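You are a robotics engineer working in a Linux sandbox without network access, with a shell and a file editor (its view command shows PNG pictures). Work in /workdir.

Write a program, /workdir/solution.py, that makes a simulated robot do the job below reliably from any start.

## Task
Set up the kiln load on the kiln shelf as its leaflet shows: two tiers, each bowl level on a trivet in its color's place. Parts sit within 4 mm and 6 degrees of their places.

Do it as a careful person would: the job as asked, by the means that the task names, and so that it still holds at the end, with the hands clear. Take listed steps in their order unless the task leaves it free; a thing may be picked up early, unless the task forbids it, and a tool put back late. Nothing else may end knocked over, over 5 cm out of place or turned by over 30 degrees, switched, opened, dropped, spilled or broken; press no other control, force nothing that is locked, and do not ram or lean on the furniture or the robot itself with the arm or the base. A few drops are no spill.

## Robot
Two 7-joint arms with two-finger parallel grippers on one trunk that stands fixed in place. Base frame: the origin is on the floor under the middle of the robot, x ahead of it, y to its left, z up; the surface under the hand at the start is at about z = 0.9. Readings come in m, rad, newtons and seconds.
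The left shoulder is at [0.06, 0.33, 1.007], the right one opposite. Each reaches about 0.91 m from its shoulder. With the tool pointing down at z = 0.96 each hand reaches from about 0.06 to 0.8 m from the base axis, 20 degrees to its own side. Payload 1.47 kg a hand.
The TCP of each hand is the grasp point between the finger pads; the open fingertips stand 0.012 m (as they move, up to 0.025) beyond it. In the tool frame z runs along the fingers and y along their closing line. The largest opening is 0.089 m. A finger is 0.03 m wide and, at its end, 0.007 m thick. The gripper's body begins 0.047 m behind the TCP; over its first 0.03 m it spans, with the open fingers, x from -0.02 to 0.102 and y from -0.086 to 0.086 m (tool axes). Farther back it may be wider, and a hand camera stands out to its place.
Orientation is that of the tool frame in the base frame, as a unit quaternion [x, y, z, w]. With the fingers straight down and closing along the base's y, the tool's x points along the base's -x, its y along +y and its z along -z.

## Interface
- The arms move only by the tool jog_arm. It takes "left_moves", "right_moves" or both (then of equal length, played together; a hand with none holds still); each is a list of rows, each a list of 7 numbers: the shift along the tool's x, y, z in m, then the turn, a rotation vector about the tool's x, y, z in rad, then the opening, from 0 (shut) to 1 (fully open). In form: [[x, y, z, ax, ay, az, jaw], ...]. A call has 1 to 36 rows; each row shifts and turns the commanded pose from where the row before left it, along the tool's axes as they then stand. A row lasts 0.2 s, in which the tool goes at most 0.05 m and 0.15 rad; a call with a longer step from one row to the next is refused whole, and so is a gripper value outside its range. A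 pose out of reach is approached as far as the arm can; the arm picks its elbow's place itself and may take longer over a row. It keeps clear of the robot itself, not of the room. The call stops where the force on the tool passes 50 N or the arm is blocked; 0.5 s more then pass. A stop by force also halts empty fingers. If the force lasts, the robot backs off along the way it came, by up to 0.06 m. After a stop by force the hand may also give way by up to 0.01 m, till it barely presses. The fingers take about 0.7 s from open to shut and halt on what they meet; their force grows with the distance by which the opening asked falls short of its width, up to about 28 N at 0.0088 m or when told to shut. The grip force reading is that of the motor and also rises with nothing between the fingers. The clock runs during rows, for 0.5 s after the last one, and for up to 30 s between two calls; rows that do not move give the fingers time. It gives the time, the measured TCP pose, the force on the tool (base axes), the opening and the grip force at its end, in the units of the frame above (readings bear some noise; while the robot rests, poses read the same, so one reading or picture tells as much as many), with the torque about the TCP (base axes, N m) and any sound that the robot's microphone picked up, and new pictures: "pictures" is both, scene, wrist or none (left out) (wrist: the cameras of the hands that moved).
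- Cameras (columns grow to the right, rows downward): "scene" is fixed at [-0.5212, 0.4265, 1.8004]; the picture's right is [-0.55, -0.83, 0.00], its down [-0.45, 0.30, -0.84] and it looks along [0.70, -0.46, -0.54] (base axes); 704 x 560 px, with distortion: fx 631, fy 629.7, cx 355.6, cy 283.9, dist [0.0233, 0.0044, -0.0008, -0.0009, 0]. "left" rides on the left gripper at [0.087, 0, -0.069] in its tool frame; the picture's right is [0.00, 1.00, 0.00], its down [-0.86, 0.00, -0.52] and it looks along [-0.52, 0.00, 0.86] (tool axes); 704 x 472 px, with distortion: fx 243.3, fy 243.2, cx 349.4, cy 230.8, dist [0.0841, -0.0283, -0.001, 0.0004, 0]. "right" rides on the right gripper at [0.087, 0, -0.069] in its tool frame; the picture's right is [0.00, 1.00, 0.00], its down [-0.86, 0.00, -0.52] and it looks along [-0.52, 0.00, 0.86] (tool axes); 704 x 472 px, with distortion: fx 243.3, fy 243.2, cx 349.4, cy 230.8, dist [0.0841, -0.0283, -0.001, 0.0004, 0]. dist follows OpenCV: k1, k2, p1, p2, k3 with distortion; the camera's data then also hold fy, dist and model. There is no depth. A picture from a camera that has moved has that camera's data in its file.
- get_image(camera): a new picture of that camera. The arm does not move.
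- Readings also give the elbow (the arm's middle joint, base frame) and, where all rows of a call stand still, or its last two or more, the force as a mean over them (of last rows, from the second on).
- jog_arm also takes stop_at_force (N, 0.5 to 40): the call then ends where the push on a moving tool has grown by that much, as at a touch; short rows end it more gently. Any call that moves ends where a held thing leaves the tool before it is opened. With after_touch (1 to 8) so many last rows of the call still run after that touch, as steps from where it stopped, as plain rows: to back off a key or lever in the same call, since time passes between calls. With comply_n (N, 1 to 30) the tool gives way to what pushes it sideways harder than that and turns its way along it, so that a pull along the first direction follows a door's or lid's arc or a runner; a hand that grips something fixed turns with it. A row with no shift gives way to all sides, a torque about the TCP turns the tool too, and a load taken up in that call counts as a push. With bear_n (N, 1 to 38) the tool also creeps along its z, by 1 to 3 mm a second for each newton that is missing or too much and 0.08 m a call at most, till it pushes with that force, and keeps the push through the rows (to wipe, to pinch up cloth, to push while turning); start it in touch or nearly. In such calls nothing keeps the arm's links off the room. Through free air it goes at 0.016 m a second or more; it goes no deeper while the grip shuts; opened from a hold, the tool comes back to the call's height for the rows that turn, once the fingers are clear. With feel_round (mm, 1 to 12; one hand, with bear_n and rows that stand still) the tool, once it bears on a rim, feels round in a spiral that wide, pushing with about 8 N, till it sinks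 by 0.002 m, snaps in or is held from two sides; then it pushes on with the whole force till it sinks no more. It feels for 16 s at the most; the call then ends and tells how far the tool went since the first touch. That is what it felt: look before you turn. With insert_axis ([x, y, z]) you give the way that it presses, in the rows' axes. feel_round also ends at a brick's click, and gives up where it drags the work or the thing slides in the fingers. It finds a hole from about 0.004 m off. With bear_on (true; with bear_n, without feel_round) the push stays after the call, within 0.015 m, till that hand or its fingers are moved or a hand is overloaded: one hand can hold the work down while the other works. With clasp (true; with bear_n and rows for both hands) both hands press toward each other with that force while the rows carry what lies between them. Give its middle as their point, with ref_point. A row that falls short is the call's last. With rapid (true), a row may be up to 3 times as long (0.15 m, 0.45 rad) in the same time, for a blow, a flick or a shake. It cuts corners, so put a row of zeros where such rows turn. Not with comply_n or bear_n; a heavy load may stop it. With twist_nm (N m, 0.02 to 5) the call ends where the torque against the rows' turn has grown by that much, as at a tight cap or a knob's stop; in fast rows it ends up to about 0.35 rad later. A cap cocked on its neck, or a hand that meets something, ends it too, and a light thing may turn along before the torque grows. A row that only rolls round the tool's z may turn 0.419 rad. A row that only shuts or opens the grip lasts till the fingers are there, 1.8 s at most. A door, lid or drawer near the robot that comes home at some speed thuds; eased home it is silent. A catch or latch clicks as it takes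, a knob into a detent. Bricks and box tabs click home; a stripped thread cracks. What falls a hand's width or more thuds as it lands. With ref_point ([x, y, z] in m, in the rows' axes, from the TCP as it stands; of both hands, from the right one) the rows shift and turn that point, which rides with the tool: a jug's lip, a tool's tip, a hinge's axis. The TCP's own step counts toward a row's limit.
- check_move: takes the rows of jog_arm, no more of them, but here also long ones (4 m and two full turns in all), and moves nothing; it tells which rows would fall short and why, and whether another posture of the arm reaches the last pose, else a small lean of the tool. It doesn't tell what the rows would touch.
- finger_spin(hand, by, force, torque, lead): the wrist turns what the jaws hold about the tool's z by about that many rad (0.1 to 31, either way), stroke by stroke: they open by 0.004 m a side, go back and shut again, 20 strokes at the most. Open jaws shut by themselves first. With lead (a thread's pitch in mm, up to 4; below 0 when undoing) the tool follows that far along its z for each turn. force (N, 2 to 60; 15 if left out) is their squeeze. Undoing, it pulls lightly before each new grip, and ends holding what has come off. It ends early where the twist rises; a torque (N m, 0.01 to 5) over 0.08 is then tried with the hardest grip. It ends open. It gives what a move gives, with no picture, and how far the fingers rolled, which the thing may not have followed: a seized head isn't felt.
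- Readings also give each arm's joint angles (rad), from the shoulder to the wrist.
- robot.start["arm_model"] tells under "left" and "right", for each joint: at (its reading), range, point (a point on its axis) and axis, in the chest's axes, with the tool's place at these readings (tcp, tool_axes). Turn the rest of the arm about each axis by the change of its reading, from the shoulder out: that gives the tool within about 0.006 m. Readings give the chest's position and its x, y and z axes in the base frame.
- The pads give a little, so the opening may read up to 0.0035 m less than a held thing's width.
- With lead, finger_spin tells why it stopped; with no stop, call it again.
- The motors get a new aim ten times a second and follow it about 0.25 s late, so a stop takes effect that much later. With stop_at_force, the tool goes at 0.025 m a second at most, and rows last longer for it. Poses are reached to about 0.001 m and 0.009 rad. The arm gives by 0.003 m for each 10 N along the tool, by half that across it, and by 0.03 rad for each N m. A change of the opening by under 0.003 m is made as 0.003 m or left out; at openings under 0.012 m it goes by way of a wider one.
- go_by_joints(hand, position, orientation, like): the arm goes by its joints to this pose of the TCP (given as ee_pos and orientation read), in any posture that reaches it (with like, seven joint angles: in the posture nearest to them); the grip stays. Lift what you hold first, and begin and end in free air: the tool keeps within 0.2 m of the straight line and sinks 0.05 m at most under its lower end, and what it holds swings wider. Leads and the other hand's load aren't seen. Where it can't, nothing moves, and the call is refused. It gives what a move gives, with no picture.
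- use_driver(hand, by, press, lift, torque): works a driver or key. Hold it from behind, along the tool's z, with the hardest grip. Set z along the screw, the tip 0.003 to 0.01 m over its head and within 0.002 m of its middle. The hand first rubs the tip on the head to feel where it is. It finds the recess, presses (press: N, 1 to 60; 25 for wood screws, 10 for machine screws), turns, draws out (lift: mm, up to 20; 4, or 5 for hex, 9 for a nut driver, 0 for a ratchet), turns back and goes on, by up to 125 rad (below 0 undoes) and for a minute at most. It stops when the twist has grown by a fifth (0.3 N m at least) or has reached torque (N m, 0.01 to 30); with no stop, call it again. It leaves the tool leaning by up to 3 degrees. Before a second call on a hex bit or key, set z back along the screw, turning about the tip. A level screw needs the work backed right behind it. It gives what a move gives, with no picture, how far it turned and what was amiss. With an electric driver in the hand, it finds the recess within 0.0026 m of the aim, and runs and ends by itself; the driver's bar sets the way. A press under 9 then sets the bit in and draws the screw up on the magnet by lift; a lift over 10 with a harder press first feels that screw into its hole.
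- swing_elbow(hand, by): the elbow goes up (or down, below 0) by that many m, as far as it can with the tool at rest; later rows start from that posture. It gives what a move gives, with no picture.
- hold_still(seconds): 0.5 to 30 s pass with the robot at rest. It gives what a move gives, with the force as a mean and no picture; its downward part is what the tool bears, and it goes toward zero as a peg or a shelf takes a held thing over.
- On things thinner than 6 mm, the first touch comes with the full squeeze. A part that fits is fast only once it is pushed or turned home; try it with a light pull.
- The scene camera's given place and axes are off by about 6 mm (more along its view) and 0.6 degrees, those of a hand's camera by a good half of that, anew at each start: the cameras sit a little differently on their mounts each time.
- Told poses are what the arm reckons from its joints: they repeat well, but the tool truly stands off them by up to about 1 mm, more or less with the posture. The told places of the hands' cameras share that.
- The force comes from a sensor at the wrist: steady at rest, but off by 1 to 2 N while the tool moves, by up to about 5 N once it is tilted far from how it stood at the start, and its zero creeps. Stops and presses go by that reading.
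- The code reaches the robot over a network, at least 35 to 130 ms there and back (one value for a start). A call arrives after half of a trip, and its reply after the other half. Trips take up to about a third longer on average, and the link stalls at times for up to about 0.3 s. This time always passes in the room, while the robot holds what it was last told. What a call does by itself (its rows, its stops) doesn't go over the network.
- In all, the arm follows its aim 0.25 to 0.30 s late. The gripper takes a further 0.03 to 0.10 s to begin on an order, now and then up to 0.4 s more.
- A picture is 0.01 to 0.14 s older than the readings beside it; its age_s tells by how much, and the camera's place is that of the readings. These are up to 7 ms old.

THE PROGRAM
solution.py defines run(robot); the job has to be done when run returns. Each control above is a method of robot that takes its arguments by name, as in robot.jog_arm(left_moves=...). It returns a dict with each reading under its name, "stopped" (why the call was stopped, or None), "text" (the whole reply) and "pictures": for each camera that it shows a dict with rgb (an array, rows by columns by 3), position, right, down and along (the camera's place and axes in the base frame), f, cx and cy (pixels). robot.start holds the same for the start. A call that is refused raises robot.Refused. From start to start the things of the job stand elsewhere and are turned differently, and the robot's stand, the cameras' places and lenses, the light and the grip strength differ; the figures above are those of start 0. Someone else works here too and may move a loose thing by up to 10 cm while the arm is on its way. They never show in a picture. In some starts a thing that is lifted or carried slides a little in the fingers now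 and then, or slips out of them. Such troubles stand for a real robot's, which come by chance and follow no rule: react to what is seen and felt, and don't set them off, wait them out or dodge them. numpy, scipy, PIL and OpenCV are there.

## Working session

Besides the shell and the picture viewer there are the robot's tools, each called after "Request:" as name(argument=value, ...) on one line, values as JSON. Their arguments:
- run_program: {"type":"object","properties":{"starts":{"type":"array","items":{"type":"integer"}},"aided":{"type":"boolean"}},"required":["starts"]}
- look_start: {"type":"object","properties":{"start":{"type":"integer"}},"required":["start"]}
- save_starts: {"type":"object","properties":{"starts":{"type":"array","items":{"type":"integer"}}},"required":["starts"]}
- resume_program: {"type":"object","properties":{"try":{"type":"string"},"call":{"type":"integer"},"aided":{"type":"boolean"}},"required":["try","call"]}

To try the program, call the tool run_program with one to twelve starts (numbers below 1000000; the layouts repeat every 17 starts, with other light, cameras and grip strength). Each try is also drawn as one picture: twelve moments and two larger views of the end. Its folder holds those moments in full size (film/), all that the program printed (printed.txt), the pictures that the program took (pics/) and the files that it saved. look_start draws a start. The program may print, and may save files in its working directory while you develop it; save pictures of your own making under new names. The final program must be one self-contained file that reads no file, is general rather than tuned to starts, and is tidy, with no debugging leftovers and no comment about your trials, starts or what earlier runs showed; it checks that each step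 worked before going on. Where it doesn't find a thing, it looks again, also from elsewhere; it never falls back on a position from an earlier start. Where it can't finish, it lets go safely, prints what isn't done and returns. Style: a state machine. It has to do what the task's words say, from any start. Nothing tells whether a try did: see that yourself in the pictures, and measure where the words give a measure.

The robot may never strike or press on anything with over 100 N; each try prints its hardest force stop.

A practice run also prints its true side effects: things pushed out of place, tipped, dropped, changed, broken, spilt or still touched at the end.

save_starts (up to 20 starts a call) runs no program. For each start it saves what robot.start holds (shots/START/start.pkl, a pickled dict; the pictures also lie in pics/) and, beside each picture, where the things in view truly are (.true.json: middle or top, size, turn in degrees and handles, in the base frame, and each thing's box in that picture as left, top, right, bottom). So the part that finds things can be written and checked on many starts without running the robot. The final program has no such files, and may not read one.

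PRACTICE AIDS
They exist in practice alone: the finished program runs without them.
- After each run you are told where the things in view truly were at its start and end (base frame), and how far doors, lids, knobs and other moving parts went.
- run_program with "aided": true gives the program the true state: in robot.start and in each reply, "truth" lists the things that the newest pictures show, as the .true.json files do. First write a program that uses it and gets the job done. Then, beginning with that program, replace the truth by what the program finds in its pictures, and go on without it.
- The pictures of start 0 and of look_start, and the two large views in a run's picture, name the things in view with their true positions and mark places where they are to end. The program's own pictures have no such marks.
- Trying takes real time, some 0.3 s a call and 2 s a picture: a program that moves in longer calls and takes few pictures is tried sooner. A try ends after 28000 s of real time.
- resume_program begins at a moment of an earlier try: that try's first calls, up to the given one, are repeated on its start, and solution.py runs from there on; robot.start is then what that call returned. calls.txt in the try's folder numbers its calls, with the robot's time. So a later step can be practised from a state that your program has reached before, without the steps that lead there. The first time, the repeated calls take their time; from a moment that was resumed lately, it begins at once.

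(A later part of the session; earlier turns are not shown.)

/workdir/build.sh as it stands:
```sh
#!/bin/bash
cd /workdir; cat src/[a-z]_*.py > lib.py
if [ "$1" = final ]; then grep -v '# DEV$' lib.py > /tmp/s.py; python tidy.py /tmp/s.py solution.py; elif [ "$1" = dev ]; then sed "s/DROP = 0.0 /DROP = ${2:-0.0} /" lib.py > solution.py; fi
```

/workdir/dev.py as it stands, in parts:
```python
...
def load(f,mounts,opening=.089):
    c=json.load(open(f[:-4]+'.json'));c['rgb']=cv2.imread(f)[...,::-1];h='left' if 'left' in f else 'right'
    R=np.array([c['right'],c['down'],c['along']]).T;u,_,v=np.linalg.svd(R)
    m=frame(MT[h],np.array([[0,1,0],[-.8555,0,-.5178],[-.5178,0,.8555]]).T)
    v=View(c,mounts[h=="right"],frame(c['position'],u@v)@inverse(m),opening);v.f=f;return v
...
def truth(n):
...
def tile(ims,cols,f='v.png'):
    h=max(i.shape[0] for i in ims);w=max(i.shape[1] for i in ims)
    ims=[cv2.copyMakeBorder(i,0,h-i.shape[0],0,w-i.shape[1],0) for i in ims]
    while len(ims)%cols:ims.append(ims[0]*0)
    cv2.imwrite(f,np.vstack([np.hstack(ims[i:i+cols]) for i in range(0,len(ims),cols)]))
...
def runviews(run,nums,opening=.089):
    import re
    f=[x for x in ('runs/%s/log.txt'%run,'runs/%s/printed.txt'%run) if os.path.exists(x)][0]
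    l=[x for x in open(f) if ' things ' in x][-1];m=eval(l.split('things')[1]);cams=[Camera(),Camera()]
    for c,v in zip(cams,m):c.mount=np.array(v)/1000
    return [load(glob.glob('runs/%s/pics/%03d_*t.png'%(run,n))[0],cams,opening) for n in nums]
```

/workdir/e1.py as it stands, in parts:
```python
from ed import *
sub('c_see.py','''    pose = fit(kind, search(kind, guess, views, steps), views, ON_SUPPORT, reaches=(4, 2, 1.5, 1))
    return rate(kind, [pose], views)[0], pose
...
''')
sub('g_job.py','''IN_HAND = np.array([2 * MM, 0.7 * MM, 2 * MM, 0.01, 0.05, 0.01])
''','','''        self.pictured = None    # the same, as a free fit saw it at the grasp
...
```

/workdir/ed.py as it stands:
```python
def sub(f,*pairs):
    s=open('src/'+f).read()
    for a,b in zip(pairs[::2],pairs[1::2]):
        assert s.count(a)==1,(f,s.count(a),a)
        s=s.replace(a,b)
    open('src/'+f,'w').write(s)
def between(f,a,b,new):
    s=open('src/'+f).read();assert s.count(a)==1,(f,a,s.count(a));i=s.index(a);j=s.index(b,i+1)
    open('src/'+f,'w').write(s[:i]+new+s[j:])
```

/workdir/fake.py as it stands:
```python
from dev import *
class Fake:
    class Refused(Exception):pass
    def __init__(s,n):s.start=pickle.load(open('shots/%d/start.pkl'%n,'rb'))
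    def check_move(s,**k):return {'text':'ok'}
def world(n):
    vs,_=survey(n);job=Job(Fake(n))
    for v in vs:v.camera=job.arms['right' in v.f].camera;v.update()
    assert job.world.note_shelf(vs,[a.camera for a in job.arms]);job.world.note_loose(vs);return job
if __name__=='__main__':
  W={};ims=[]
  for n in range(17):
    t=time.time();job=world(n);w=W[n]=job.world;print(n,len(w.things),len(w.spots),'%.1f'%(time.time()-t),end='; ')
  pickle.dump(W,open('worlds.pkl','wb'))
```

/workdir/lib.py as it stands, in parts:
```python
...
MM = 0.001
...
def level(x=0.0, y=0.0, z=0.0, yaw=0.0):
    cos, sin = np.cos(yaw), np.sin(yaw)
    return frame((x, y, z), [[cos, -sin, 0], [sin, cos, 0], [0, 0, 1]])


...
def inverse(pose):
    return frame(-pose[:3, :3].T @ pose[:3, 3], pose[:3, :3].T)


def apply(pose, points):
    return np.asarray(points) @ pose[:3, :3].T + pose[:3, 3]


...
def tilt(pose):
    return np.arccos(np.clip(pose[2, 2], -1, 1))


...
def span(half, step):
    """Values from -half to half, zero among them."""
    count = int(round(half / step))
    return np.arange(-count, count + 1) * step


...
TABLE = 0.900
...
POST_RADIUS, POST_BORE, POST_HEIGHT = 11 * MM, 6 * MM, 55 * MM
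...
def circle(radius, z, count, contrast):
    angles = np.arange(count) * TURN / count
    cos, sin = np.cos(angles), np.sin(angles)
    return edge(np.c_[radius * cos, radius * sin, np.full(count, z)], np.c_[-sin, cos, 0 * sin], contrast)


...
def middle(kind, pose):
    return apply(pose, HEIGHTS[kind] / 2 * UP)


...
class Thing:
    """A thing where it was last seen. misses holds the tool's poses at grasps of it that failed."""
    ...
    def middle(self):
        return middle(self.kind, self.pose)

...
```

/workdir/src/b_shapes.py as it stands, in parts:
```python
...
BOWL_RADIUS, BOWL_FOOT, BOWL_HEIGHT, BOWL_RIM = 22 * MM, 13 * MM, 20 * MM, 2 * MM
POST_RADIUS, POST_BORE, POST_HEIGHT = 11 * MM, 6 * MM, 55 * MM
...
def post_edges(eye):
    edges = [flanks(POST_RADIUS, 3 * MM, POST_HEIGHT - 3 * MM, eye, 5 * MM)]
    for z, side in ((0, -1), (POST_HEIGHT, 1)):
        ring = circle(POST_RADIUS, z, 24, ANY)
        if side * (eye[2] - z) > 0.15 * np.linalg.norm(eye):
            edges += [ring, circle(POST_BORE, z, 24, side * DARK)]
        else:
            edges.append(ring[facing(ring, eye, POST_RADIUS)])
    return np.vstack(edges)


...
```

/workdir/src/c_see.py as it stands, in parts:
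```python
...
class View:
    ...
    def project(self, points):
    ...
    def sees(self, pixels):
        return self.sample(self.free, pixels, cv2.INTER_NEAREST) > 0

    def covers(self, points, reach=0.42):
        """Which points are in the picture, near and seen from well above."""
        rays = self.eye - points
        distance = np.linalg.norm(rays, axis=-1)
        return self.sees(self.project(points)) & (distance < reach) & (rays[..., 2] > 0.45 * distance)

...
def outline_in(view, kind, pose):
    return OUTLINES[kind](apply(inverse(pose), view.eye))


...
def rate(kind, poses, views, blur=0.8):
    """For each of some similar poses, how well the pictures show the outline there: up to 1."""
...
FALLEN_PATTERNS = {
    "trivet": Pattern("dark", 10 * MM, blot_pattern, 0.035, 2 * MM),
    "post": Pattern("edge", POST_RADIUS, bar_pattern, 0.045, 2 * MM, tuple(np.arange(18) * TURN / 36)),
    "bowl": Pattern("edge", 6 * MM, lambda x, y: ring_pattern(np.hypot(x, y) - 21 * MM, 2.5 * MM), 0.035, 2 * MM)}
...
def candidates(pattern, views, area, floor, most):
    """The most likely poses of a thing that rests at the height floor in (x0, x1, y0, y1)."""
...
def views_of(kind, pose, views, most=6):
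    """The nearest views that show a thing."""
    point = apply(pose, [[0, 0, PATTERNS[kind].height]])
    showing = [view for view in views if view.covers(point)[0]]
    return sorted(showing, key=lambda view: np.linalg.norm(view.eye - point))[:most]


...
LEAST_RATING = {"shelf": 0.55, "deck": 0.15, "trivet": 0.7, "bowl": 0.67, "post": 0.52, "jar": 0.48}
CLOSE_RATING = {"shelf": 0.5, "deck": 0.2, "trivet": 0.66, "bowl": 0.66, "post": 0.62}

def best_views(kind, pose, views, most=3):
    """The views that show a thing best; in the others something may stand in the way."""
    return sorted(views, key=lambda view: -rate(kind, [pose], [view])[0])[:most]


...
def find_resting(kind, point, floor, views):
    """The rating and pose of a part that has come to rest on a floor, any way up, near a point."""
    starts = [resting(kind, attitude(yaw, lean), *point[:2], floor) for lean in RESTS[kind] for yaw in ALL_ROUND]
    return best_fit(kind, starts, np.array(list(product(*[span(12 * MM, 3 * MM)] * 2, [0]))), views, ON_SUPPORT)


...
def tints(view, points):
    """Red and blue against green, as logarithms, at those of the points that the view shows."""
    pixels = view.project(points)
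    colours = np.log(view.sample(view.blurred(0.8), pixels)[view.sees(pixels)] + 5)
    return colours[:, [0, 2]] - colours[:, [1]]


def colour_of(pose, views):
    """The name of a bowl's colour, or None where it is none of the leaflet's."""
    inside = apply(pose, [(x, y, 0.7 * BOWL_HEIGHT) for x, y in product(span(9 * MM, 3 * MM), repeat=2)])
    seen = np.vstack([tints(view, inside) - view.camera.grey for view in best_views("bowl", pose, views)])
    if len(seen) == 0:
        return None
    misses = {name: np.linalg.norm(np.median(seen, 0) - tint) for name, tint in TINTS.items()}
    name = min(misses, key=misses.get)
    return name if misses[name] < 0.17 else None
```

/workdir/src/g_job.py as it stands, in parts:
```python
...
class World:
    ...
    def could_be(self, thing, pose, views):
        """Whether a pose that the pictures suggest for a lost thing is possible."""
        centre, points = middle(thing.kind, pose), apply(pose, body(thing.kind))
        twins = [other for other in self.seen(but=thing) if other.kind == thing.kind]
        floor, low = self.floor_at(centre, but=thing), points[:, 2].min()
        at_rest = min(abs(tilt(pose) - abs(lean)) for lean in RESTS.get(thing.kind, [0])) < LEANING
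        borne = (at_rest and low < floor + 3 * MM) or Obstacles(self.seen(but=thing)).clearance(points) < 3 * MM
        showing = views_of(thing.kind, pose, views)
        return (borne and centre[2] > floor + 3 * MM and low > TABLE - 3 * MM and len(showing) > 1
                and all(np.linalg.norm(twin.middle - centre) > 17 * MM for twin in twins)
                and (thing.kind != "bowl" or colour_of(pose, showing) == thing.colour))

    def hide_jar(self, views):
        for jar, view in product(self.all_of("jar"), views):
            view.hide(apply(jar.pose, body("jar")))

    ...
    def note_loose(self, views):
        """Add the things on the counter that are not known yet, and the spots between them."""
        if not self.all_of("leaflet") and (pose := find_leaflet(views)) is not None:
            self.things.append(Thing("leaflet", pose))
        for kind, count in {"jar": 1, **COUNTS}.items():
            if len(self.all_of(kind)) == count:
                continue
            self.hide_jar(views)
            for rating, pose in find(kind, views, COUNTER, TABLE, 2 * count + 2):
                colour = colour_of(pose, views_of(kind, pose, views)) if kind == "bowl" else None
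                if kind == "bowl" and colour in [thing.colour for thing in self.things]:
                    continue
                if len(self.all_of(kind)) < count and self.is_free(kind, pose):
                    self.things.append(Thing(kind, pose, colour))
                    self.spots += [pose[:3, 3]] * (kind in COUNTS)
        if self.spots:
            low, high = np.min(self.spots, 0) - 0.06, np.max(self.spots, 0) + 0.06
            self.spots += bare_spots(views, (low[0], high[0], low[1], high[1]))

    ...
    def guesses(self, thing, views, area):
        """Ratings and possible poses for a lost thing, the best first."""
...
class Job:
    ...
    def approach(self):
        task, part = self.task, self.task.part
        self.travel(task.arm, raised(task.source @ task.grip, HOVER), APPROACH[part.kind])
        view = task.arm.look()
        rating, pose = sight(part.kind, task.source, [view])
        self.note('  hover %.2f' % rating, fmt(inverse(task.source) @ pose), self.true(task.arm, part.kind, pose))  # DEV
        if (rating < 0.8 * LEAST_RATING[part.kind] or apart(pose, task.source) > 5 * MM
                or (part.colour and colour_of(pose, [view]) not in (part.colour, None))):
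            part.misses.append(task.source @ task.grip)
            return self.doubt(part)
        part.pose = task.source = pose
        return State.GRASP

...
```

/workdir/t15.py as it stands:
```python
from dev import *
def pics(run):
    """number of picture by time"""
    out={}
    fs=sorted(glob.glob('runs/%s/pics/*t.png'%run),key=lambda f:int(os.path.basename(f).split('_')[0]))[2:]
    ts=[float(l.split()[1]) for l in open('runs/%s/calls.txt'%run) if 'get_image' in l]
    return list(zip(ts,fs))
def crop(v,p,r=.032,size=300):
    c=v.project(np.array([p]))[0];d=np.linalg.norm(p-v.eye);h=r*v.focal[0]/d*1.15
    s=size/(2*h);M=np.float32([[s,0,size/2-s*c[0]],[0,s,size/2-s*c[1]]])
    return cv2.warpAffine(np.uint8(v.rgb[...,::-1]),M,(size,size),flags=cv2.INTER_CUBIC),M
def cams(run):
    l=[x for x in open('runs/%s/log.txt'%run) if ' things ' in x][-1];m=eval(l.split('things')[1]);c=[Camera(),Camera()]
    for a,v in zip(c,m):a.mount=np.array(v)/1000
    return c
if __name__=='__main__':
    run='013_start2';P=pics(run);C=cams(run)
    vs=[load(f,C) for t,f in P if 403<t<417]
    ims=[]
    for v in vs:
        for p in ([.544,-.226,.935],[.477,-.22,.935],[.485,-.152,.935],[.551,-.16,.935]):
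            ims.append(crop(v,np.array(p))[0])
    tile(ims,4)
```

View /workdir/v.png

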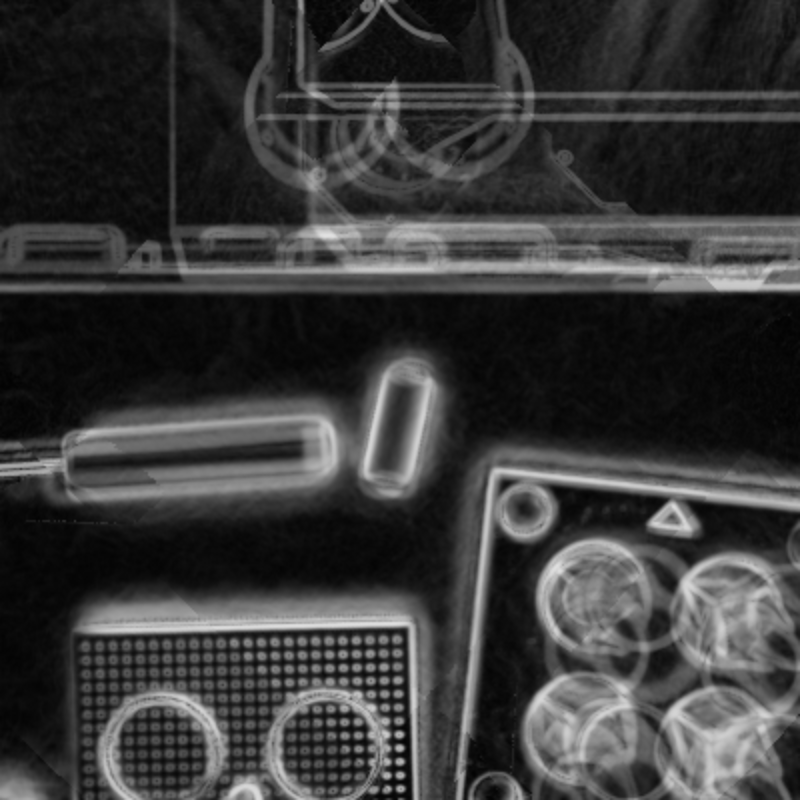

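```bash
cd /workdir && grep -h "found\|truth" runs/01[345]*/log.txt | grep post | cut -c1-160; cat t13.py | head -50; cat > t25.py <<'E'
from t15 import *
def setgrey(vs,C):
    counter = np.array(list(product(np.arange(0.36, 0.8, 0.02), np.arange(-0.7, 0.4, 0.02), [TABLE])))
    for camera in C:
        camera.grey = np.median(np.vstack([tints(view, counter[view.covers(counter)]) for view in vs if view.camera is camera and view.covers(counter).any()]), 0)
def post_tints(pose,views):
    out=[]
    for v in views:
        eye=apply(inverse(pose),v.eye);a=np.arctan2(eye[1],eye[0])
        pts=np.array([(POST_RADIUS*np.cos(a+d),POST_RADIUS*np.sin(a+d),z) for d in (-.6,0,.6) for z in np.linspace(6,49,8)*MM])
        out.append(tints(v,apply(pose,pts))-v.camera.grey)
    return np.vstack(out)
if __name__=='__main__':
  for run in sorted(os.path.basename(d) for d in glob.glob('runs/01[35]_*')):
    n=int(run.split('start')[1]);P=pics(run);C=cams(run);vs=[load(f,C) for t,f in P if t<80][:21];setgrey(vs,C)
    for k,_,p in truth(n):
        if k=='post':
            sv=best_views(k,p,views_of(k,p,vs));t=post_tints(p,sv);print(run,np.median(t,0).round(2),np.percentile(np.linalg.norm(t-(.05,-.17),axis=1),[50,75]).round(2),end=' | ')
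    print()
  run='015_start2';P=pics(run);C=cams(run);setgrey([load(f,C) for t,f in P if t<80],C)
  for lo,hi in ((420,436),(530,547),(665,679)):
    vs=[load(f,C) for t,f in P if lo<t<hi]
    for g in candidates(FALLEN_PATTERNS['post'],vs,(.3,.6,-.55,-.115),TABLE,7):
        sv=views_of('post',g,vs,most=4)
        if len(sv)<2:continue
        r,p=find_resting('post',g[:3,3],TABLE,sv);b=best_views('post',p,sv);t=post_tints(p,b)
        print(middle('post',p),[rate('post',[p],b,bl)[0].round(2) for bl in (.8,1.2,1.6,2.2)],np.median(t,0).round(2),np.percentile(np.linalg.norm(t-(.05,-.17),axis=1),[50,75]).round(2))
    print()
E
python t25.py | sed 's/np.float64//g'
```

```text
  397   truth [('post', [0.646, 0.14, 0.927], 0)]
   found post  0.83 [0.645 0.14  0.927] tilt 0 from [0.633 0.132 0.928]
   found post  0.52 [0.513 0.003 0.911] tilt 90 from [ 0.355 -0.122  0.937]
   found post  0.53 [ 0.447 -0.013  0.916] tilt 90 from [0.513 0.003 0.911]
   found post  0.63 [ 0.3   -0.231  0.911] tilt 90 from [ 0.447 -0.013  0.916]
   found post  0.62 [ 0.3   -0.231  0.911] tilt 90 from [ 0.305 -0.227  0.92 ]
   found post  0.64 [ 0.3   -0.23   0.911] tilt 90 from [ 0.306 -0.232  0.92 ]
   found post  0.61 [ 0.299 -0.231  0.911] tilt 90 from [ 0.304 -0.23   0.921]
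   found post  0.62 [ 0.299 -0.231  0.911] tilt 90 from [ 0.304 -0.227  0.921]
   found post  0.62 [ 0.296 -0.232  0.911] tilt 90 from [ 0.302 -0.23   0.919]
   found post  0.62 [ 0.297 -0.231  0.911] tilt 90 from [ 0.303 -0.228  0.911]
   found post  0.64 [ 0.312 -0.229  0.911] tilt 90 from [ 0.303 -0.23   0.92 ]
   found post  0.63 [ 0.311 -0.23   0.911] tilt 90 from [ 0.316 -0.227  0.911]
   found post  0.60 [ 0.307 -0.23   0.911] tilt 90 from [ 0.314 -0.23   0.911]
   found post  0.60 [ 0.308 -0.23   0.911] tilt 90 from [ 0.316 -0.229  0.911]
   found post  0.62 [ 0.306 -0.23   0.911] tilt 90 from [ 0.312 -0.23   0.919]
   found post  0.63 [ 0.306 -0.231  0.911] tilt 90 from [ 0.311 -0.227  0.92 ]
   found post  0.63 [ 0.306 -0.231  0.911] tilt 90 from [ 0.314 -0.228  0.911]
   found post  0.62 [ 0.304 -0.23   0.911] tilt 90 from [ 0.31 -0.23  0.92]
   found post  0.62 [ 0.304 -0.23   0.911] tilt 90 from [ 0.31  -0.227  0.92 ]
  546   truth [('post', [0.394, -0.317, 0.911], 90)]
  564   truth [('post', [0.394, -0.317, 0.911], 90)]
  678   truth [('post', [0.394, -0.317, 0.911], 90)]
   found post  0.70 [ 0.393 -0.316  0.911] tilt 90 from [ 0.379 -0.315  0.927]
from t15 import *
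from fake import Fake
for run,nums,kind,col in (('012_start0',(232,234,237,239),'post',None),('012_start4',(266,268,270,273),'post',None),('012_start6',(390,394,397,399),'bowl',None)):
    vs=runviews(run,nums);w=pickle.load(open('worlds.pkl','rb'))[int(run[-1])]
    spot=np.mean([v.eye for v in vs],0);spot[2]=.91
    w.things=[t for t in w.things if t.kind in('shelf','jar','leaflet')]
    for c in ([None] if kind=='post' else [colour_of(level(.439,-.497,.9),vs)]):
        th=Thing(kind,level(*spot[:2],.9),c,lost=True);w.things.append(th);t=time.time()
        g=w.guesses(th,vs,(spot[0]-.2,spot[0]+.2,spot[1]-.2,spot[1]+.2))
        print(run,c,'%.1fs'%(time.time()-t),[(round(r,2),np.round(middle(kind,p),3).tolist(),round(np.degrees(tilt(p)))) for r,p in g[:6]])
013_start10 [ 0.01 -0.06] [0.12 0.14] | 013_start10 [ 0.   -0.05] [0.12 0.15] | 013_start10 [ 0.01 -0.06] [0.12 0.13] | 013_start10 [ 0.   -0.05] [0.13 0.13] | 
013_start13 [ 0.   -0.05] [0.13 0.14] | 013_start13 [ 0.01 -0.06] [0.11 0.12] | 013_start13 [ 0.03 -0.08] [0.1  0.11] | 013_start13 [-0.   -0.05] [0.13 0.14] | 
013_start15 [ 0.02 -0.07] [0.1  0.13] | 013_start15 [ 0.   -0.06] [0.12 0.14] | 013_start15 [ 0.01 -0.05] [0.12 0.13] | 013_start15 [ 0.02 -0.07] [0.11 0.13] | 
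013_start2 [-0.01 -0.04] [0.14 0.15] | 013_start2 [ 0.04 -0.09] [0.08 0.09] | 013_start2 [ 0.01 -0.06] [0.11 0.12] | 013_start2 [ 0.05 -0.09] [0.08 0.09] | 
015_start10 [ 0.01 -0.05] [0.13 0.14] | 015_start10 [ 0.   -0.06] [0.12 0.15] | 015_start10 [ 0.01 -0.06] [0.12 0.13] | 015_start10 [ 0.01 -0.06] [0.12 0.13] | 
015_start13 [ 0.   -0.05] [0.13 0.14] | 015_start13 [ 0.01 -0.07] [0.11 0.12] | 015_start13 [ 0.02 -0.08] [0.1  0.11] | 015_start13 [ 0.   -0.05] [0.13 0.14] | 
015_start15 [ 0.02 -0.07] [0.11 0.13] | 015_start15 [ 0.   -0.06] [0.12 0.13] | 015_start15 [ 0.01 -0.06] [0.12 0.13] | 015_start15 [ 0.01 -0.07] [0.11 0.13] | 
015_start2 [ 0.   -0.05] [0.12 0.15] | 015_start2 [ 0.04 -0.09] [0.08 0.09] | 015_start2 [ 0.   -0.06] [0.12 0.13] | 015_start2 [ 0.05 -0.09] [0.08 0.1 ] | 
[ 0.3931 -0.3166  0.911 ] [(0.57), (0.6), (0.61), (0.62)] [ 0.   -0.06] [0.12 0.13]
[ 0.5147 -0.3038  0.911 ] [(0.29), (0.36), (0.4), (0.4)] [ 0.02 -0.02] [0.16 0.16]
[ 0.5171 -0.3202  0.911 ] [(0.52), (0.58), (0.6), (0.57)] [ 0.04 -0.05] [0.12 0.12]
[ 0.3038 -0.3269  0.911 ] [(0.4), (0.46), (0.53), (0.59)] [ 0.16 -0.13] [0.16 0.18]
[ 0.3069 -0.1433  0.911 ] [(0.45), (0.5), (0.55), (0.62)] [ 0.18 -0.12] [0.15 0.18]
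[ 0.5599 -0.2853  0.911 ] [(0.3), (0.36), (0.41), (0.45)] [ 0.06 -0.13] [0.05 0.16]

[ 0.3932 -0.3163  0.911 ] [(0.61), (0.61), (0.59), (0.59)] [ 0.   -0.06] [0.12 0.13]
[ 0.3105 -0.3603  0.911 ] [(0.45), (0.49), (0.52), (0.55)] [ 0.19 -0.11] [0.19 0.22]
[ 0.5537 -0.2764  0.911 ] [(0.35), (0.41), (0.46), (0.5)] [ 0.06 -0.15] [0.03 0.03]
[ 0.5487 -0.2949  0.911 ] [(0.34), (0.37), (0.39), (0.41)] [ 0.01 -0.01] [0.16 0.17]
[ 0.5153 -0.3204  0.911 ] [(0.55), (0.6), (0.62), (0.63)] [ 0.04 -0.06] [0.11 0.13]
[ 0.3108 -0.3286  0.911 ] [(0.36), (0.41), (0.44), (0.5)] [ 0.08 -0.08] [0.2  0.22]
[ 0.5787 -0.263   0.911 ] [(0.38), (0.44), (0.46), (0.47)] [ 0.07 -0.15] [0.03 0.03]

[ 0.393  -0.3163  0.911 ] [(0.69), (0.73), (0.74), (0.73)] [ 0.   -0.06] [0.12 0.13]
[ 0.3114 -0.3966  0.911 ] [(0.35), (0.39), (0.42), (0.45)] [ 0.01 -0.02] [0.19 0.22]
[ 0.296  -0.2524  0.911 ] [(0.23), (0.26), (0.29), (0.33)] [-0.02  0.02] [0.2  0.23]
[ 0.5208 -0.4692  0.911 ] [(0.46), (0.5), (0.5), (0.48)] [ 0.04 -0.05] [0.12 0.14]
```

```bash
cd /workdir && cat > t26.py <<'E'
from t25 import *
run='015_start2';P=pics(run);C=cams(run)
vs=[load(f,C) for t,f in P if 420<t<436]
r,p=find_resting('post',np.array([.393,-.316,.9]),TABLE,vs)
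ims=[]
for v in vs:
    im,M=crop(v,middle('post',p),.036,400);ed=outline_in(v,'post',p);px=v.project(apply(p,ed[:,:3]))
    for q,s in zip(px,v.sees(px)):cv2.circle(im,tuple(np.int32(M@np.r_[q,1])),2,(0,255,0) if s else (0,0,255),-1)
    cv2.putText(im,'%.2f n%d'%(rate('post',[p],[v])[0],len(ed)),(3,15),0,.5,(0,0,255),1);ims.append(im)
tile(ims,4)
E
python t26.py
```

```text
(no output)
```

View /workdir/v.png

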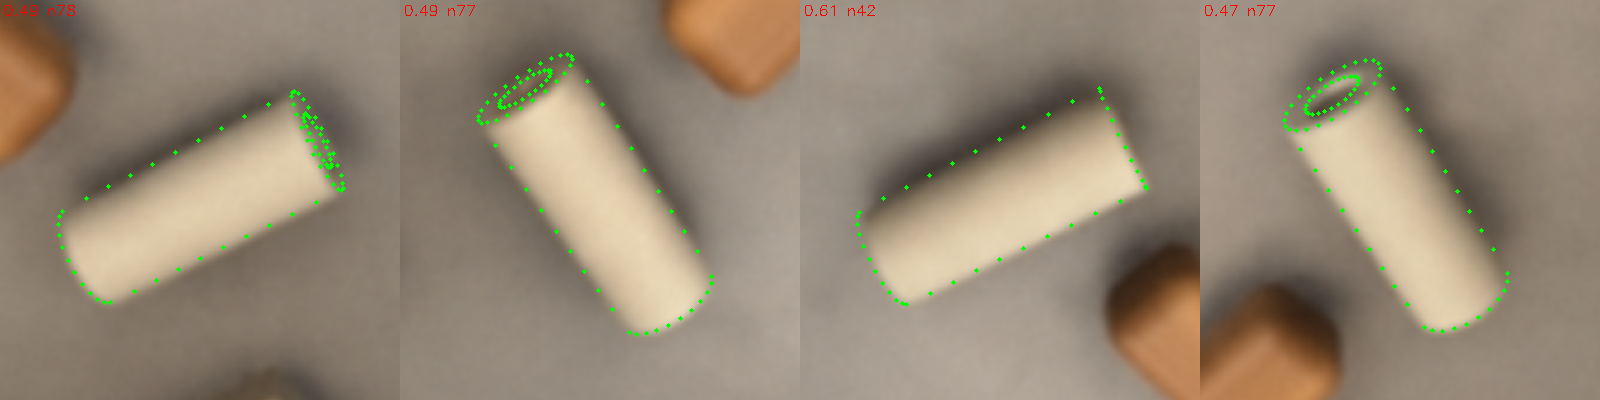

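```bash
cd /workdir && cat > e2.py <<'E'
from ed import *
sub('b_shapes.py','> 0.15 * np.linalg.norm(eye):\n            edges +=','> 0.4 * np.linalg.norm(eye):\n            edges +=')
between('c_see.py','def colour_of','    if len(seen) == 0','''def colour_of(kind, pose, views):
    """The name of a bowl's or a post's colour, or None where it is none of the leaflet's."""
    across = span(9 * MM, 3 * MM)
    points = {"bowl": product(across, across, [0.7 * BOWL_HEIGHT]),
              "post": product([0], [0], POST_HEIGHT / 2 + 2 * across)}[kind]
    inside = apply(pose, list(points))
    seen = np.vstack([tints(view, inside) - view.camera.grey for view in best_views(kind, pose, views)])
''')
sub('g_job.py','''                and (thing.kind != "bowl" or colour_of(pose, showing) == thing.colour))''','''                and (colour is None or colour_of(thing.kind, pose, showing) == colour))''',
'''        showing = views_of(thing.kind, pose, views)
        return (borne''','''        showing = views_of(thing.kind, pose, views)
        colour = "white" if thing.kind == "post" else thing.colour
        return (borne''','colour_of(pose, views_of(kind, pose, views))','colour_of(kind, pose, views_of(kind, pose, views))','colour_of(pose, [view])','colour_of(part.kind, pose, [view])')
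E
python e2.py && ./build.sh && cat > t27.py <<'E'
from t25 import *
def show(run,vs,spot):
    n=int(run.split('start')[1]);w=pickle.load(open('worlds.pkl','rb'))[n]
    w.things=[t for t in w.things if t.kind in('shelf','jar','leaflet','deck')]
    th=Thing('post',level(*spot[:2],.9),lost=True);w.things.append(th);t=time.time();w.hide_jar(vs)
    g=w.guesses(th,vs,(spot[0]-.2,spot[0]+.2,spot[1]-.2,spot[1]+.2))
    print(run,'%.1fs'%(time.time()-t),[(round(r,2),np.round(middle('post',p),3).tolist(),round(np.degrees(tilt(p)))) for r,p in g[:6]])
run='015_start2';P=pics(run);C=cams(run);setgrey([load(f,C) for t,f in P if t<80],C)
for lo,hi in ((420,436),(530,547),(550,565),(665,679)):
    vs=[load(f,C) for t,f in P if lo<t<hi];show(run,vs,np.mean([v.eye for v in vs],0))
for run,nums in (('012_start0',(232,234,237,239)),('012_start4',(266,268,270,273))):
    vs=runviews(run,nums);C=[vs[0].camera];P=pics(run)
    sv=[load(f,C*2) for t,f in P[:20] if ('left' in f)==('left' in vs[0].f)];setgrey(sv,C);show(run,vs,np.mean([v.eye for v in vs],0))
E
python t27.py | sed 's/np.float64//g'; grep -l "0.513 0.003" runs/01*/log.txt
```

```text
015_start2 2.2s [((0.77), [0.393, -0.317, 0.911], 90), ((0.55), [0.514, -0.32, 0.911], 90), ((0.53), [0.304, -0.33, 0.911], 90)]
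015_start2 2.6s [((0.76), [0.393, -0.316, 0.911], 90), ((0.55), [0.515, -0.32, 0.911], 90)]
015_start2 3.0s [((0.81), [0.594, -0.126, 0.938], 0), ((0.8), [0.66, -0.075, 0.927], 0), ((0.75), [0.432, 0.048, 0.927], 0), ((0.55), [0.594, -0.126, 0.941], 0)]
015_start2 2.1s [((0.76), [0.393, -0.316, 0.911], 90)]
012_start0 2.9s [((0.77), [0.605, -0.048, 0.911], 90)]
012_start4 2.9s [((0.87), [0.488, -0.169, 0.938], 0), ((0.84), [0.488, -0.025, 0.938], 0), ((0.81), [0.568, -0.097, 0.911], 90), ((0.78), [0.345, -0.025, 0.938], 0), ((0.72), [0.489, -0.024, 0.942], 0), ((0.7), [0.483, -0.025, 0.928], 0)]
runs/013_start15/log.txt
```

```bash
cd /workdir && sed -i 's/"bowl": 0.66, "post": 0.62}/"bowl": 0.66, "post": 0.64}/' src/c_see.py && ./build.sh dev && python -c "import solution" && python t11.py 2>&1 | tail -5
```

```text
12 tR0.3(-0.00 0.00) tR0.0(-0.00 0.00) tR0.1(-0.00 0.00) tR0.1 bR1.2 bR1.9(0.30 0.30) bR0.3 bR2.8(-0.30 -0.30) pR0.1(-0.00 0.00) pR0.3(-0.00 0.00) pL0.5(-0.15 -0.15) pL1.0(-0.30 -0.30) dR0.4 tR0.2 tR0.3 FAIL trivet for the white bowl 4s
13 tL0.4(0.00 -0.00) tL0.1 tL0.1(-0.00 0.00) tL0.2 bR0.8 bR0.7 bR0.3(0.00 -0.00) bR0.7(0.15 0.15) pR0.0 pR0.1(0.00 -0.00) pR0.1 pL0.3 dR0.5 tR0.3 tR0.8 FAIL trivet for the white bowl 4s
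14 tL0.3 tL0.1(-0.00 0.00) tL0.1 tL0.3 bR1.1(-0.00 0.00) bR1.1 bR0.4 bR0.3(0.00 -0.00) pR0.0 pR0.1(0.00 -0.00) pR0.0 pR0.0 dR0.1 tL1.3(-0.30 -0.30) tL1.9(0.30 0.30) tL4.4(0.15 0.15) bR0.7 bR0.2 bR0.1 6s
15 tL0.4 tL0.0(0.00 -0.00) tL0.0 tL0.1(0.00 -0.00) bR0.8(0.00 -0.00) bR0.7(0.00 -0.00) bR0.4(0.00 -0.00) bR0.3 pR0.0 pR0.0 pR0.3(-0.15 -0.15) pR0.5(0.15 0.15) dR0.3 tR0.1 tR0.1 tR1.1(0.30 0.30) bR0.1(0.00 -0.00) bR0.1 bR1.2 5s
16 tL0.4(0.00 -0.00) tL0.1(0.00 -0.00) tL0.2(-0.00 0.00) tL0.3 bR1.0(-0.15 -0.15) bR1.8(-0.30 -0.30) bR0.4 bR2.6(-0.30 -0.30) pR0.3(0.15 0.15) pL0.4(0.00 -0.00) pL0.3(-0.15 -0.15) pL0.6(-0.15 -0.15) dR0.4 tR0.2 tL0.6(-0.15 -0.15) tL2.1(0.45 0.45) bR0.4(0.00 -0.00) bR0.1(-0.00 0.00) bR1.1(-0.30 -0.30) 3s
```

Request:
run_program(starts=[0,1,3,4,5,6], aided=true)

```text
start 0: the program ran to its end; ended at 734 s after 492 calls; force stops 0; side effects: none; picture: runs/016_start0/film.png
truly, at the start (base frame, m): kiln shelf middle [0.437, -0.004, 0.907], turned -82.0 degrees; kiln post middle [0.489, 0.204, 0.927], turned -161.0 degrees; kiln post middle [0.588, 0.08, 0.927], turned 141.0 degrees; kiln post middle [0.414, 0.172, 0.927], turned -120.0 degrees; kiln post middle [0.621, -0.261, 0.927], turned -113.0 degrees; steel deck middle [0.485, -0.217, 0.92], turned -92.0 degrees; wing trivet middle [0.258, 0.157, 0.91], turned 169.0 degrees; red enamel bowl middle [0.581, -0.422, 0.91], turned -158.0 degrees; wing trivet middle [0.269, 0.037, 0.91], turned 125.0 degrees; yellow enamel bowl middle [0.64, -0.202, 0.91], turned -71.0 degrees; wing trivet middle [0.569, 0.17, 0.91], turned -127.0 degrees; green enamel bowl middle [0.276, -0.057, 0.91], turned 48.0 degrees; wing trivet middle [0.569, 0.338, 0.91], turned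 -45.0 degrees; blue enamel bowl middle [0.647, -0.333, 0.91], turned -98.0 degrees; wing trivet middle [0.439, 0.437, 0.91], turned 26.0 degrees; orange enamel bowl middle [0.46, -0.409, 0.91], turned 145.0 degrees
truly, at the end (base frame, m): kiln shelf middle [0.437, -0.004, 0.907], turned -82.0 degrees; kiln post middle [0.519, -0.066, 0.936], turned 177.0 degrees; kiln post middle [0.376, -0.085, 0.936], turned 104.0 degrees; kiln post middle [0.498, 0.077, 0.936], turned -74.0 degrees; steel deck middle [0.437, -0.005, 0.975], turned -82.0 degrees; yellow enamel bowl middle [0.474, -0.033, 0.929], turned 13.0 degrees; wing trivet middle [0.406, 0.026, 0.975], turned 159.0 degrees; wing trivet middle [0.415, -0.041, 0.921], turned -82.0 degrees; blue enamel bowl middle [0.409, -0.042, 0.929], turned -76.0 degrees; wing trivet middle [0.425, -0.049, 0.975], turned -81.0 degrees; orange enamel bowl middle [0.483, 0.001, 0.983], turned -147.0 degrees; wing trivet middle [0.47, -0.028, 0.921], turned 39.0 degrees; purple enamel bowl middle [0.408, 0.032, 0.983], turned -84.0 degrees; wing trivet middle [0.483, -0.004, 0.975], turned 159.0 degrees; white enamel bowl middle [0.42, -0.049, 0.983], turned -44.0 degrees; firebrick scrap middle [0.52, -0.542, 0.902], turned -70.0 degrees
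set_down was stopped: the post does not sink home
The kiln load is set up.

start 1: the program ran to its end; ended at 664 s after 421 calls; force stops 0; side effects: none; picture: runs/016_start1/film.png
truly, at the start (base frame, m): kiln shelf middle [0.543, -0.105, 0.907], turned -93.0 degrees; kiln post middle [0.679, -0.195, 0.927], turned -174.0 degrees; kiln post middle [0.406, -0.089, 0.927], turned 162.0 degrees; kiln post middle [0.423, 0.055, 0.927], turned -105.0 degrees; kiln post middle [0.569, 0.062, 0.927], turned -112.0 degrees; steel deck middle [0.638, -0.325, 0.92], turned -92.0 degrees; wing trivet middle [0.489, 0.033, 0.91], turned -122.0 degrees; red enamel bowl middle [0.656, -0.571, 0.91], turned 109.0 degrees; wing trivet middle [0.723, 0.185, 0.91], turned 32.0 degrees; yellow enamel bowl middle [0.713, -0.089, 0.91], turned 125.0 degrees; wing trivet middle [0.682, -0.003, 0.91], turned -110.0 degrees; green enamel bowl middle [0.645, -0.49, 0.91], turned 94.0 degrees; wing trivet middle [0.625, 0.084, 0.91], turned -164.0 degrees; blue enamel bowl middle [0.778, -0.33, 0.91], turned -58.0 degrees; wing trivet middle [0.421, 0.165, 0.91], turned 140.0 degrees; orange enamel bowl middle [0.798, -0.487, 0.91], turned -17.0 degrees
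truly, at the end (base frame, m): kiln shelf middle [0.543, -0.105, 0.907], turned -93.0 degrees; kiln post middle [0.474, -0.03, 0.936], turned -147.0 degrees; kiln post middle [0.611, -0.181, 0.936], turned 145.0 degrees; kiln post middle [0.617, -0.036, 0.936], turned -122.0 degrees; kiln post middle [0.468, -0.173, 0.936], turned -130.0 degrees; steel deck middle [0.544, -0.106, 0.975], turned -93.0 degrees; wing trivet middle [0.588, -0.103, 0.975], turned 27.0 degrees; yellow enamel bowl middle [0.575, -0.14, 0.929], turned 33.0 degrees; wing trivet middle [0.528, -0.063, 0.975], turned -92.0 degrees; wing trivet middle [0.515, -0.151, 0.975], turned 147.0 degrees; blue enamel bowl middle [0.509, -0.138, 0.929], turned -151.0 degrees; wing trivet middle [0.571, -0.144, 0.921], turned 148.0 degrees; orange enamel bowl middle [0.589, -0.108, 0.983], turned 25.0 degrees; purple enamel bowl middle [0.522, -0.063, 0.983], turned -125.0 degrees; white enamel bowl middle [0.519, -0.146, 0.983], turned -141.0 degrees; firing fork middle [0.47, -0.485, 0.911], turned -86.0 degrees
The kiln load is set up.

start 3: the program ran to its end; ended at 659 s after 430 calls; force stops 0; side effects: none; picture: runs/016_start3/film.png
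truly, at the start (base frame, m): kiln shelf middle [0.415, -0.195, 0.907], turned -90.0 degrees; kiln post middle [0.438, -0.061, 0.927], turned 88.0 degrees; kiln post middle [0.338, 0.018, 0.927], turned 56.0 degrees; kiln post middle [0.565, -0.16, 0.927], turned -28.0 degrees; kiln post middle [0.556, -0.051, 0.927], turned 135.0 degrees; steel deck middle [0.511, -0.405, 0.92], turned -92.0 degrees; wing trivet middle [0.256, -0.141, 0.91], turned -176.0 degrees; red enamel bowl middle [0.645, -0.534, 0.91], turned -93.0 degrees; wing trivet middle [0.269, -0.046, 0.91], turned -103.0 degrees; yellow enamel bowl middle [0.566, -0.567, 0.91], turned 90.0 degrees; wing trivet middle [0.269, -0.26, 0.91], turned 117.0 degrees; green enamel bowl middle [0.434, -0.745, 0.91], turned -45.0 degrees; wing trivet middle [0.304, 0.127, 0.91], turned -20.0 degrees; blue enamel bowl middle [0.6, -0.689, 0.91], turned 137.0 degrees; wing trivet middle [0.275, 0.034, 0.91], turned -149.0 degrees; orange enamel bowl middle [0.416, -0.538, 0.91], turned 14.0 degrees
truly, at the end (base frame, m): kiln shelf middle [0.415, -0.195, 0.907], turned -90.0 degrees; kiln post middle [0.343, -0.267, 0.936], turned 10.0 degrees; kiln post middle [0.343, -0.123, 0.936], turned -14.0 degrees; kiln post middle [0.488, -0.267, 0.936], turned 120.0 degrees; steel deck middle [0.416, -0.195, 0.975], turned -90.0 degrees; wing trivet middle [0.38, -0.167, 0.921], turned 150.0 degrees; wing trivet middle [0.454, -0.163, 0.921], turned -90.0 degrees; yellow enamel bowl middle [0.447, -0.23, 0.929], turned 120.0 degrees; wing trivet middle [0.444, -0.234, 0.921], turned 150.0 degrees; wing trivet middle [0.399, -0.238, 0.975], turned -90.0 degrees; blue enamel bowl middle [0.383, -0.228, 0.929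], turned -178.0 degrees; wing trivet middle [0.461, -0.2, 0.975], turned 150.0 degrees; orange enamel bowl middle [0.463, -0.195, 0.983], turned 89.0 degrees; wing trivet middle [0.389, -0.16, 0.975], turned 151.0 degrees; purple enamel bowl middle [0.392, -0.154, 0.983], turned 70.0 degrees; wing trivet middle [0.379, -0.223, 0.921], turned 30.0 degrees
The kiln load is set up.

start 4: the program ran to its end; ended at 595 s after 411 calls; force stops 0; side effects: none; picture: runs/016_start4/film.png
truly, at the start (base frame, m): kiln shelf middle [0.415, -0.095, 0.907], turned -90.0 degrees; kiln post middle [0.536, -0.076, 0.927], turned -100.0 degrees; kiln post middle [0.643, -0.395, 0.927], turned 35.0 degrees; kiln post middle [0.448, 0.036, 0.927], turned 140.0 degrees; kiln post middle [0.358, -0.215, 0.927], turned 107.0 degrees; steel deck middle [0.5, -0.298, 0.92], turned -85.0 degrees; wing trivet middle [0.267, -0.026, 0.91], turned -93.0 degrees; red enamel bowl middle [0.513, -0.562, 0.91], turned 5.0 degrees; wing trivet middle [0.305, 0.053, 0.91], turned 120.0 degrees; yellow enamel bowl middle [0.555, -0.137, 0.91], turned -47.0 degrees; wing trivet middle [0.427, 0.099, 0.91], turned -78.0 degrees; green enamel bowl middle [0.611, -0.515, 0.91], turned -108.0 degrees; wing trivet middle [0.546, 0.05, 0.91], turned -53.0 degrees; blue enamel bowl middle [0.442, -0.64, 0.91], turned -156.0 degrees; wing trivet middle [0.323, 0.162, 0.91], turned -12.0 degrees; orange enamel bowl middle [0.616, -0.617, 0.91], turned 129.0 degrees
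truly, at the end (base frame, m): kiln shelf middle [0.415, -0.095, 0.907], turned -90.0 degrees; kiln post middle [0.343, -0.168, 0.936], turned -99.0 degrees; kiln post middle [0.488, -0.167, 0.936], turned 64.0 degrees; kiln post middle [0.343, -0.024, 0.936], turned 140.0 degrees; steel deck middle [0.415, -0.094, 0.975], turned -90.0 degrees; wing trivet middle [0.389, -0.062, 0.921], turned -90.0 degrees; wing trivet middle [0.46, -0.1, 0.975], turned 151.0 degrees; yellow enamel bowl middle [0.448, -0.128, 0.929], turned -16.0 degrees; wing trivet middle [0.397, -0.135, 0.975], turned -90.0 degrees; green enamel bowl middle [0.382, -0.062, 0.929], turned -47.0 degrees; wing trivet middle [0.389, -0.128, 0.921], turned -90.0 degrees; blue enamel bowl middle [0.383, -0.128, 0.929], turned -81.0 degrees; wing trivet middle [0.388, -0.048, 0.975], turned 30.0 degrees; orange enamel bowl middle [0.463, -0.095, 0.983], turned -156.0 degrees; purple enamel bowl middle [0.391, -0.053, 0.983], turned -56.0 degrees; wing trivet middle [0.445, -0.123, 0.921], turned 30.0 degrees
The kiln load is set up.

start 5: the program ran to its end; ended at 673 s after 432 calls; force stops 0; side effects: none; picture: runs/016_start5/film.png
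truly, at the start (base frame, m): kiln shelf middle [0.51, -0.062, 0.907], turned -90.0 degrees; kiln post middle [0.467, 0.079, 0.927], turned -52.0 degrees; kiln post middle [0.56, 0.078, 0.927], turned 171.0 degrees; kiln post middle [0.386, -0.161, 0.927], turned 105.0 degrees; kiln post middle [0.514, -0.442, 0.927], turned 88.0 degrees; steel deck middle [0.6, -0.26, 0.92], turned -90.0 degrees; wing trivet middle [0.367, -0.092, 0.91], turned 131.0 degrees; red enamel bowl middle [0.734, -0.522, 0.91], turned 25.0 degrees; wing trivet middle [0.383, 0.121, 0.91], turned -52.0 degrees; yellow enamel bowl middle [0.739, -0.194, 0.91], turned 60.0 degrees; wing trivet middle [0.618, 0.072, 0.91], turned -5.0 degrees; green enamel bowl middle [0.584, -0.396, 0.91], turned -161.0 degrees; wing trivet middle [0.625, 0.173, 0.91], turned -148.0 degrees; blue enamel bowl middle [0.665, -0.432, 0.91], turned -177.0 degrees; wing trivet middle [0.629, 0.244, 0.91], turned -104.0 degrees; orange enamel bowl middle [0.748, -0.308, 0.91], turned -127.0 degrees
truly, at the end (base frame, m): kiln shelf middle [0.51, -0.061, 0.907], turned -90.0 degrees; kiln post middle [0.582, -0.132, 0.936], turned -82.0 degrees; kiln post middle [0.438, -0.134, 0.936], turned 156.0 degrees; kiln post middle [0.437, 0.01, 0.936], turned 120.0 degrees; steel deck middle [0.511, -0.061, 0.975], turned -90.0 degrees; yellow enamel bowl middle [0.542, -0.092, 0.929], turned 120.0 degrees; wing trivet middle [0.565, -0.061, 0.975], turned -90.0 degrees; wing trivet middle [0.474, -0.1, 0.921], turned 151.0 degrees; blue enamel bowl middle [0.478, -0.095, 0.929], turned -132.0 degrees; wing trivet middle [0.493, -0.104, 0.975], turned -93.0 degrees; orange enamel bowl middle [0.558, -0.06, 0.983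], turned 39.0 degrees; wing trivet middle [0.493, -0.019, 0.975], turned -91.0 degrees; purple enamel bowl middle [0.486, -0.02, 0.983], turned 127.0 degrees; wing trivet middle [0.54, -0.098, 0.921], turned 149.0 degrees; white enamel bowl middle [0.488, -0.102, 0.983], turned 30.0 degrees; firing fork middle [0.42, -0.435, 0.911], turned -86.0 degrees
The kiln load is set up.

start 6: the program ran to its end; ended at 693 s after 472 calls; force stops 0; side effects: none; picture: runs/016_start6/film.png
truly, at the start (base frame, m): kiln shelf middle [0.346, -0.164, 0.907], turned 2.0 degrees; kiln post middle [0.546, -0.042, 0.927], turned -7.0 degrees; kiln post middle [0.421, -0.012, 0.927], turned -10.0 degrees; kiln post middle [0.58, -0.095, 0.927], turned -178.0 degrees; kiln post middle [0.557, -0.166, 0.927], turned 94.0 degrees; steel deck middle [0.64, -0.371, 0.92], turned -2.0 degrees; wing trivet middle [0.259, -0.029, 0.91], turned -101.0 degrees; red enamel bowl middle [0.648, -0.534, 0.91], turned -19.0 degrees; wing trivet middle [0.353, 0.014, 0.91], turned 42.0 degrees; yellow enamel bowl middle [0.485, -0.307, 0.91], turned -161.0 degrees; wing trivet middle [0.479, -0.001, 0.91], turned 158.0 degrees; green enamel bowl middle [0.428, -0.554, 0.91], turned 97.0 degrees; wing trivet middle [0.516, 0.128, 0.91], turned -58.0 degrees; blue enamel bowl middle [0.612, -0.615, 0.91], turned 57.0 degrees; wing trivet middle [0.293, 0.235, 0.91], turned 29.0 degrees; orange enamel bowl middle [0.472, -0.451, 0.91], turned -114.0 degrees
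truly, at the end (base frame, m): kiln shelf middle [0.346, -0.164, 0.907], turned 2.0 degrees; kiln post middle [0.27, -0.096, 0.936], turned 11.0 degrees; kiln post middle [0.42, -0.234, 0.936], turned -37.0 degrees; kiln post middle [0.277, -0.239, 0.936], turned -176.0 degrees; kiln post middle [0.415, -0.089, 0.936], turned 111.0 degrees; steel deck middle [0.346, -0.164, 0.975], turned 2.0 degrees; wing trivet middle [0.319, -0.202, 0.921], turned -117.0 degrees; wing trivet middle [0.377, -0.124, 0.921], turned 3.0 degrees; yellow enamel bowl middle [0.377, -0.13, 0.929], turned -129.0 degrees; wing trivet middle [0.338, -0.12, 0.975], turned 123.0 degrees; green enamel bowl middle [0.315, -0.198, 0.929], turned 160.0 degrees; wing trivet middle [0.395, -0.188, 0.975], turned -118.0 degrees; blue enamel bowl middle [0.381, -0.195, 0.929], turned 105.0 degrees; wing trivet middle [0.31, -0.126, 0.921], turned 3.0 degrees; orange enamel bowl middle [0.344, -0.117, 0.983], turned -67.0 degrees; wing trivet middle [0.305, -0.184, 0.975], turned 3.0 degrees
carry was stopped: stopped in row 9 (right hand): the held thing left the tool;
The kiln load is set up.
```

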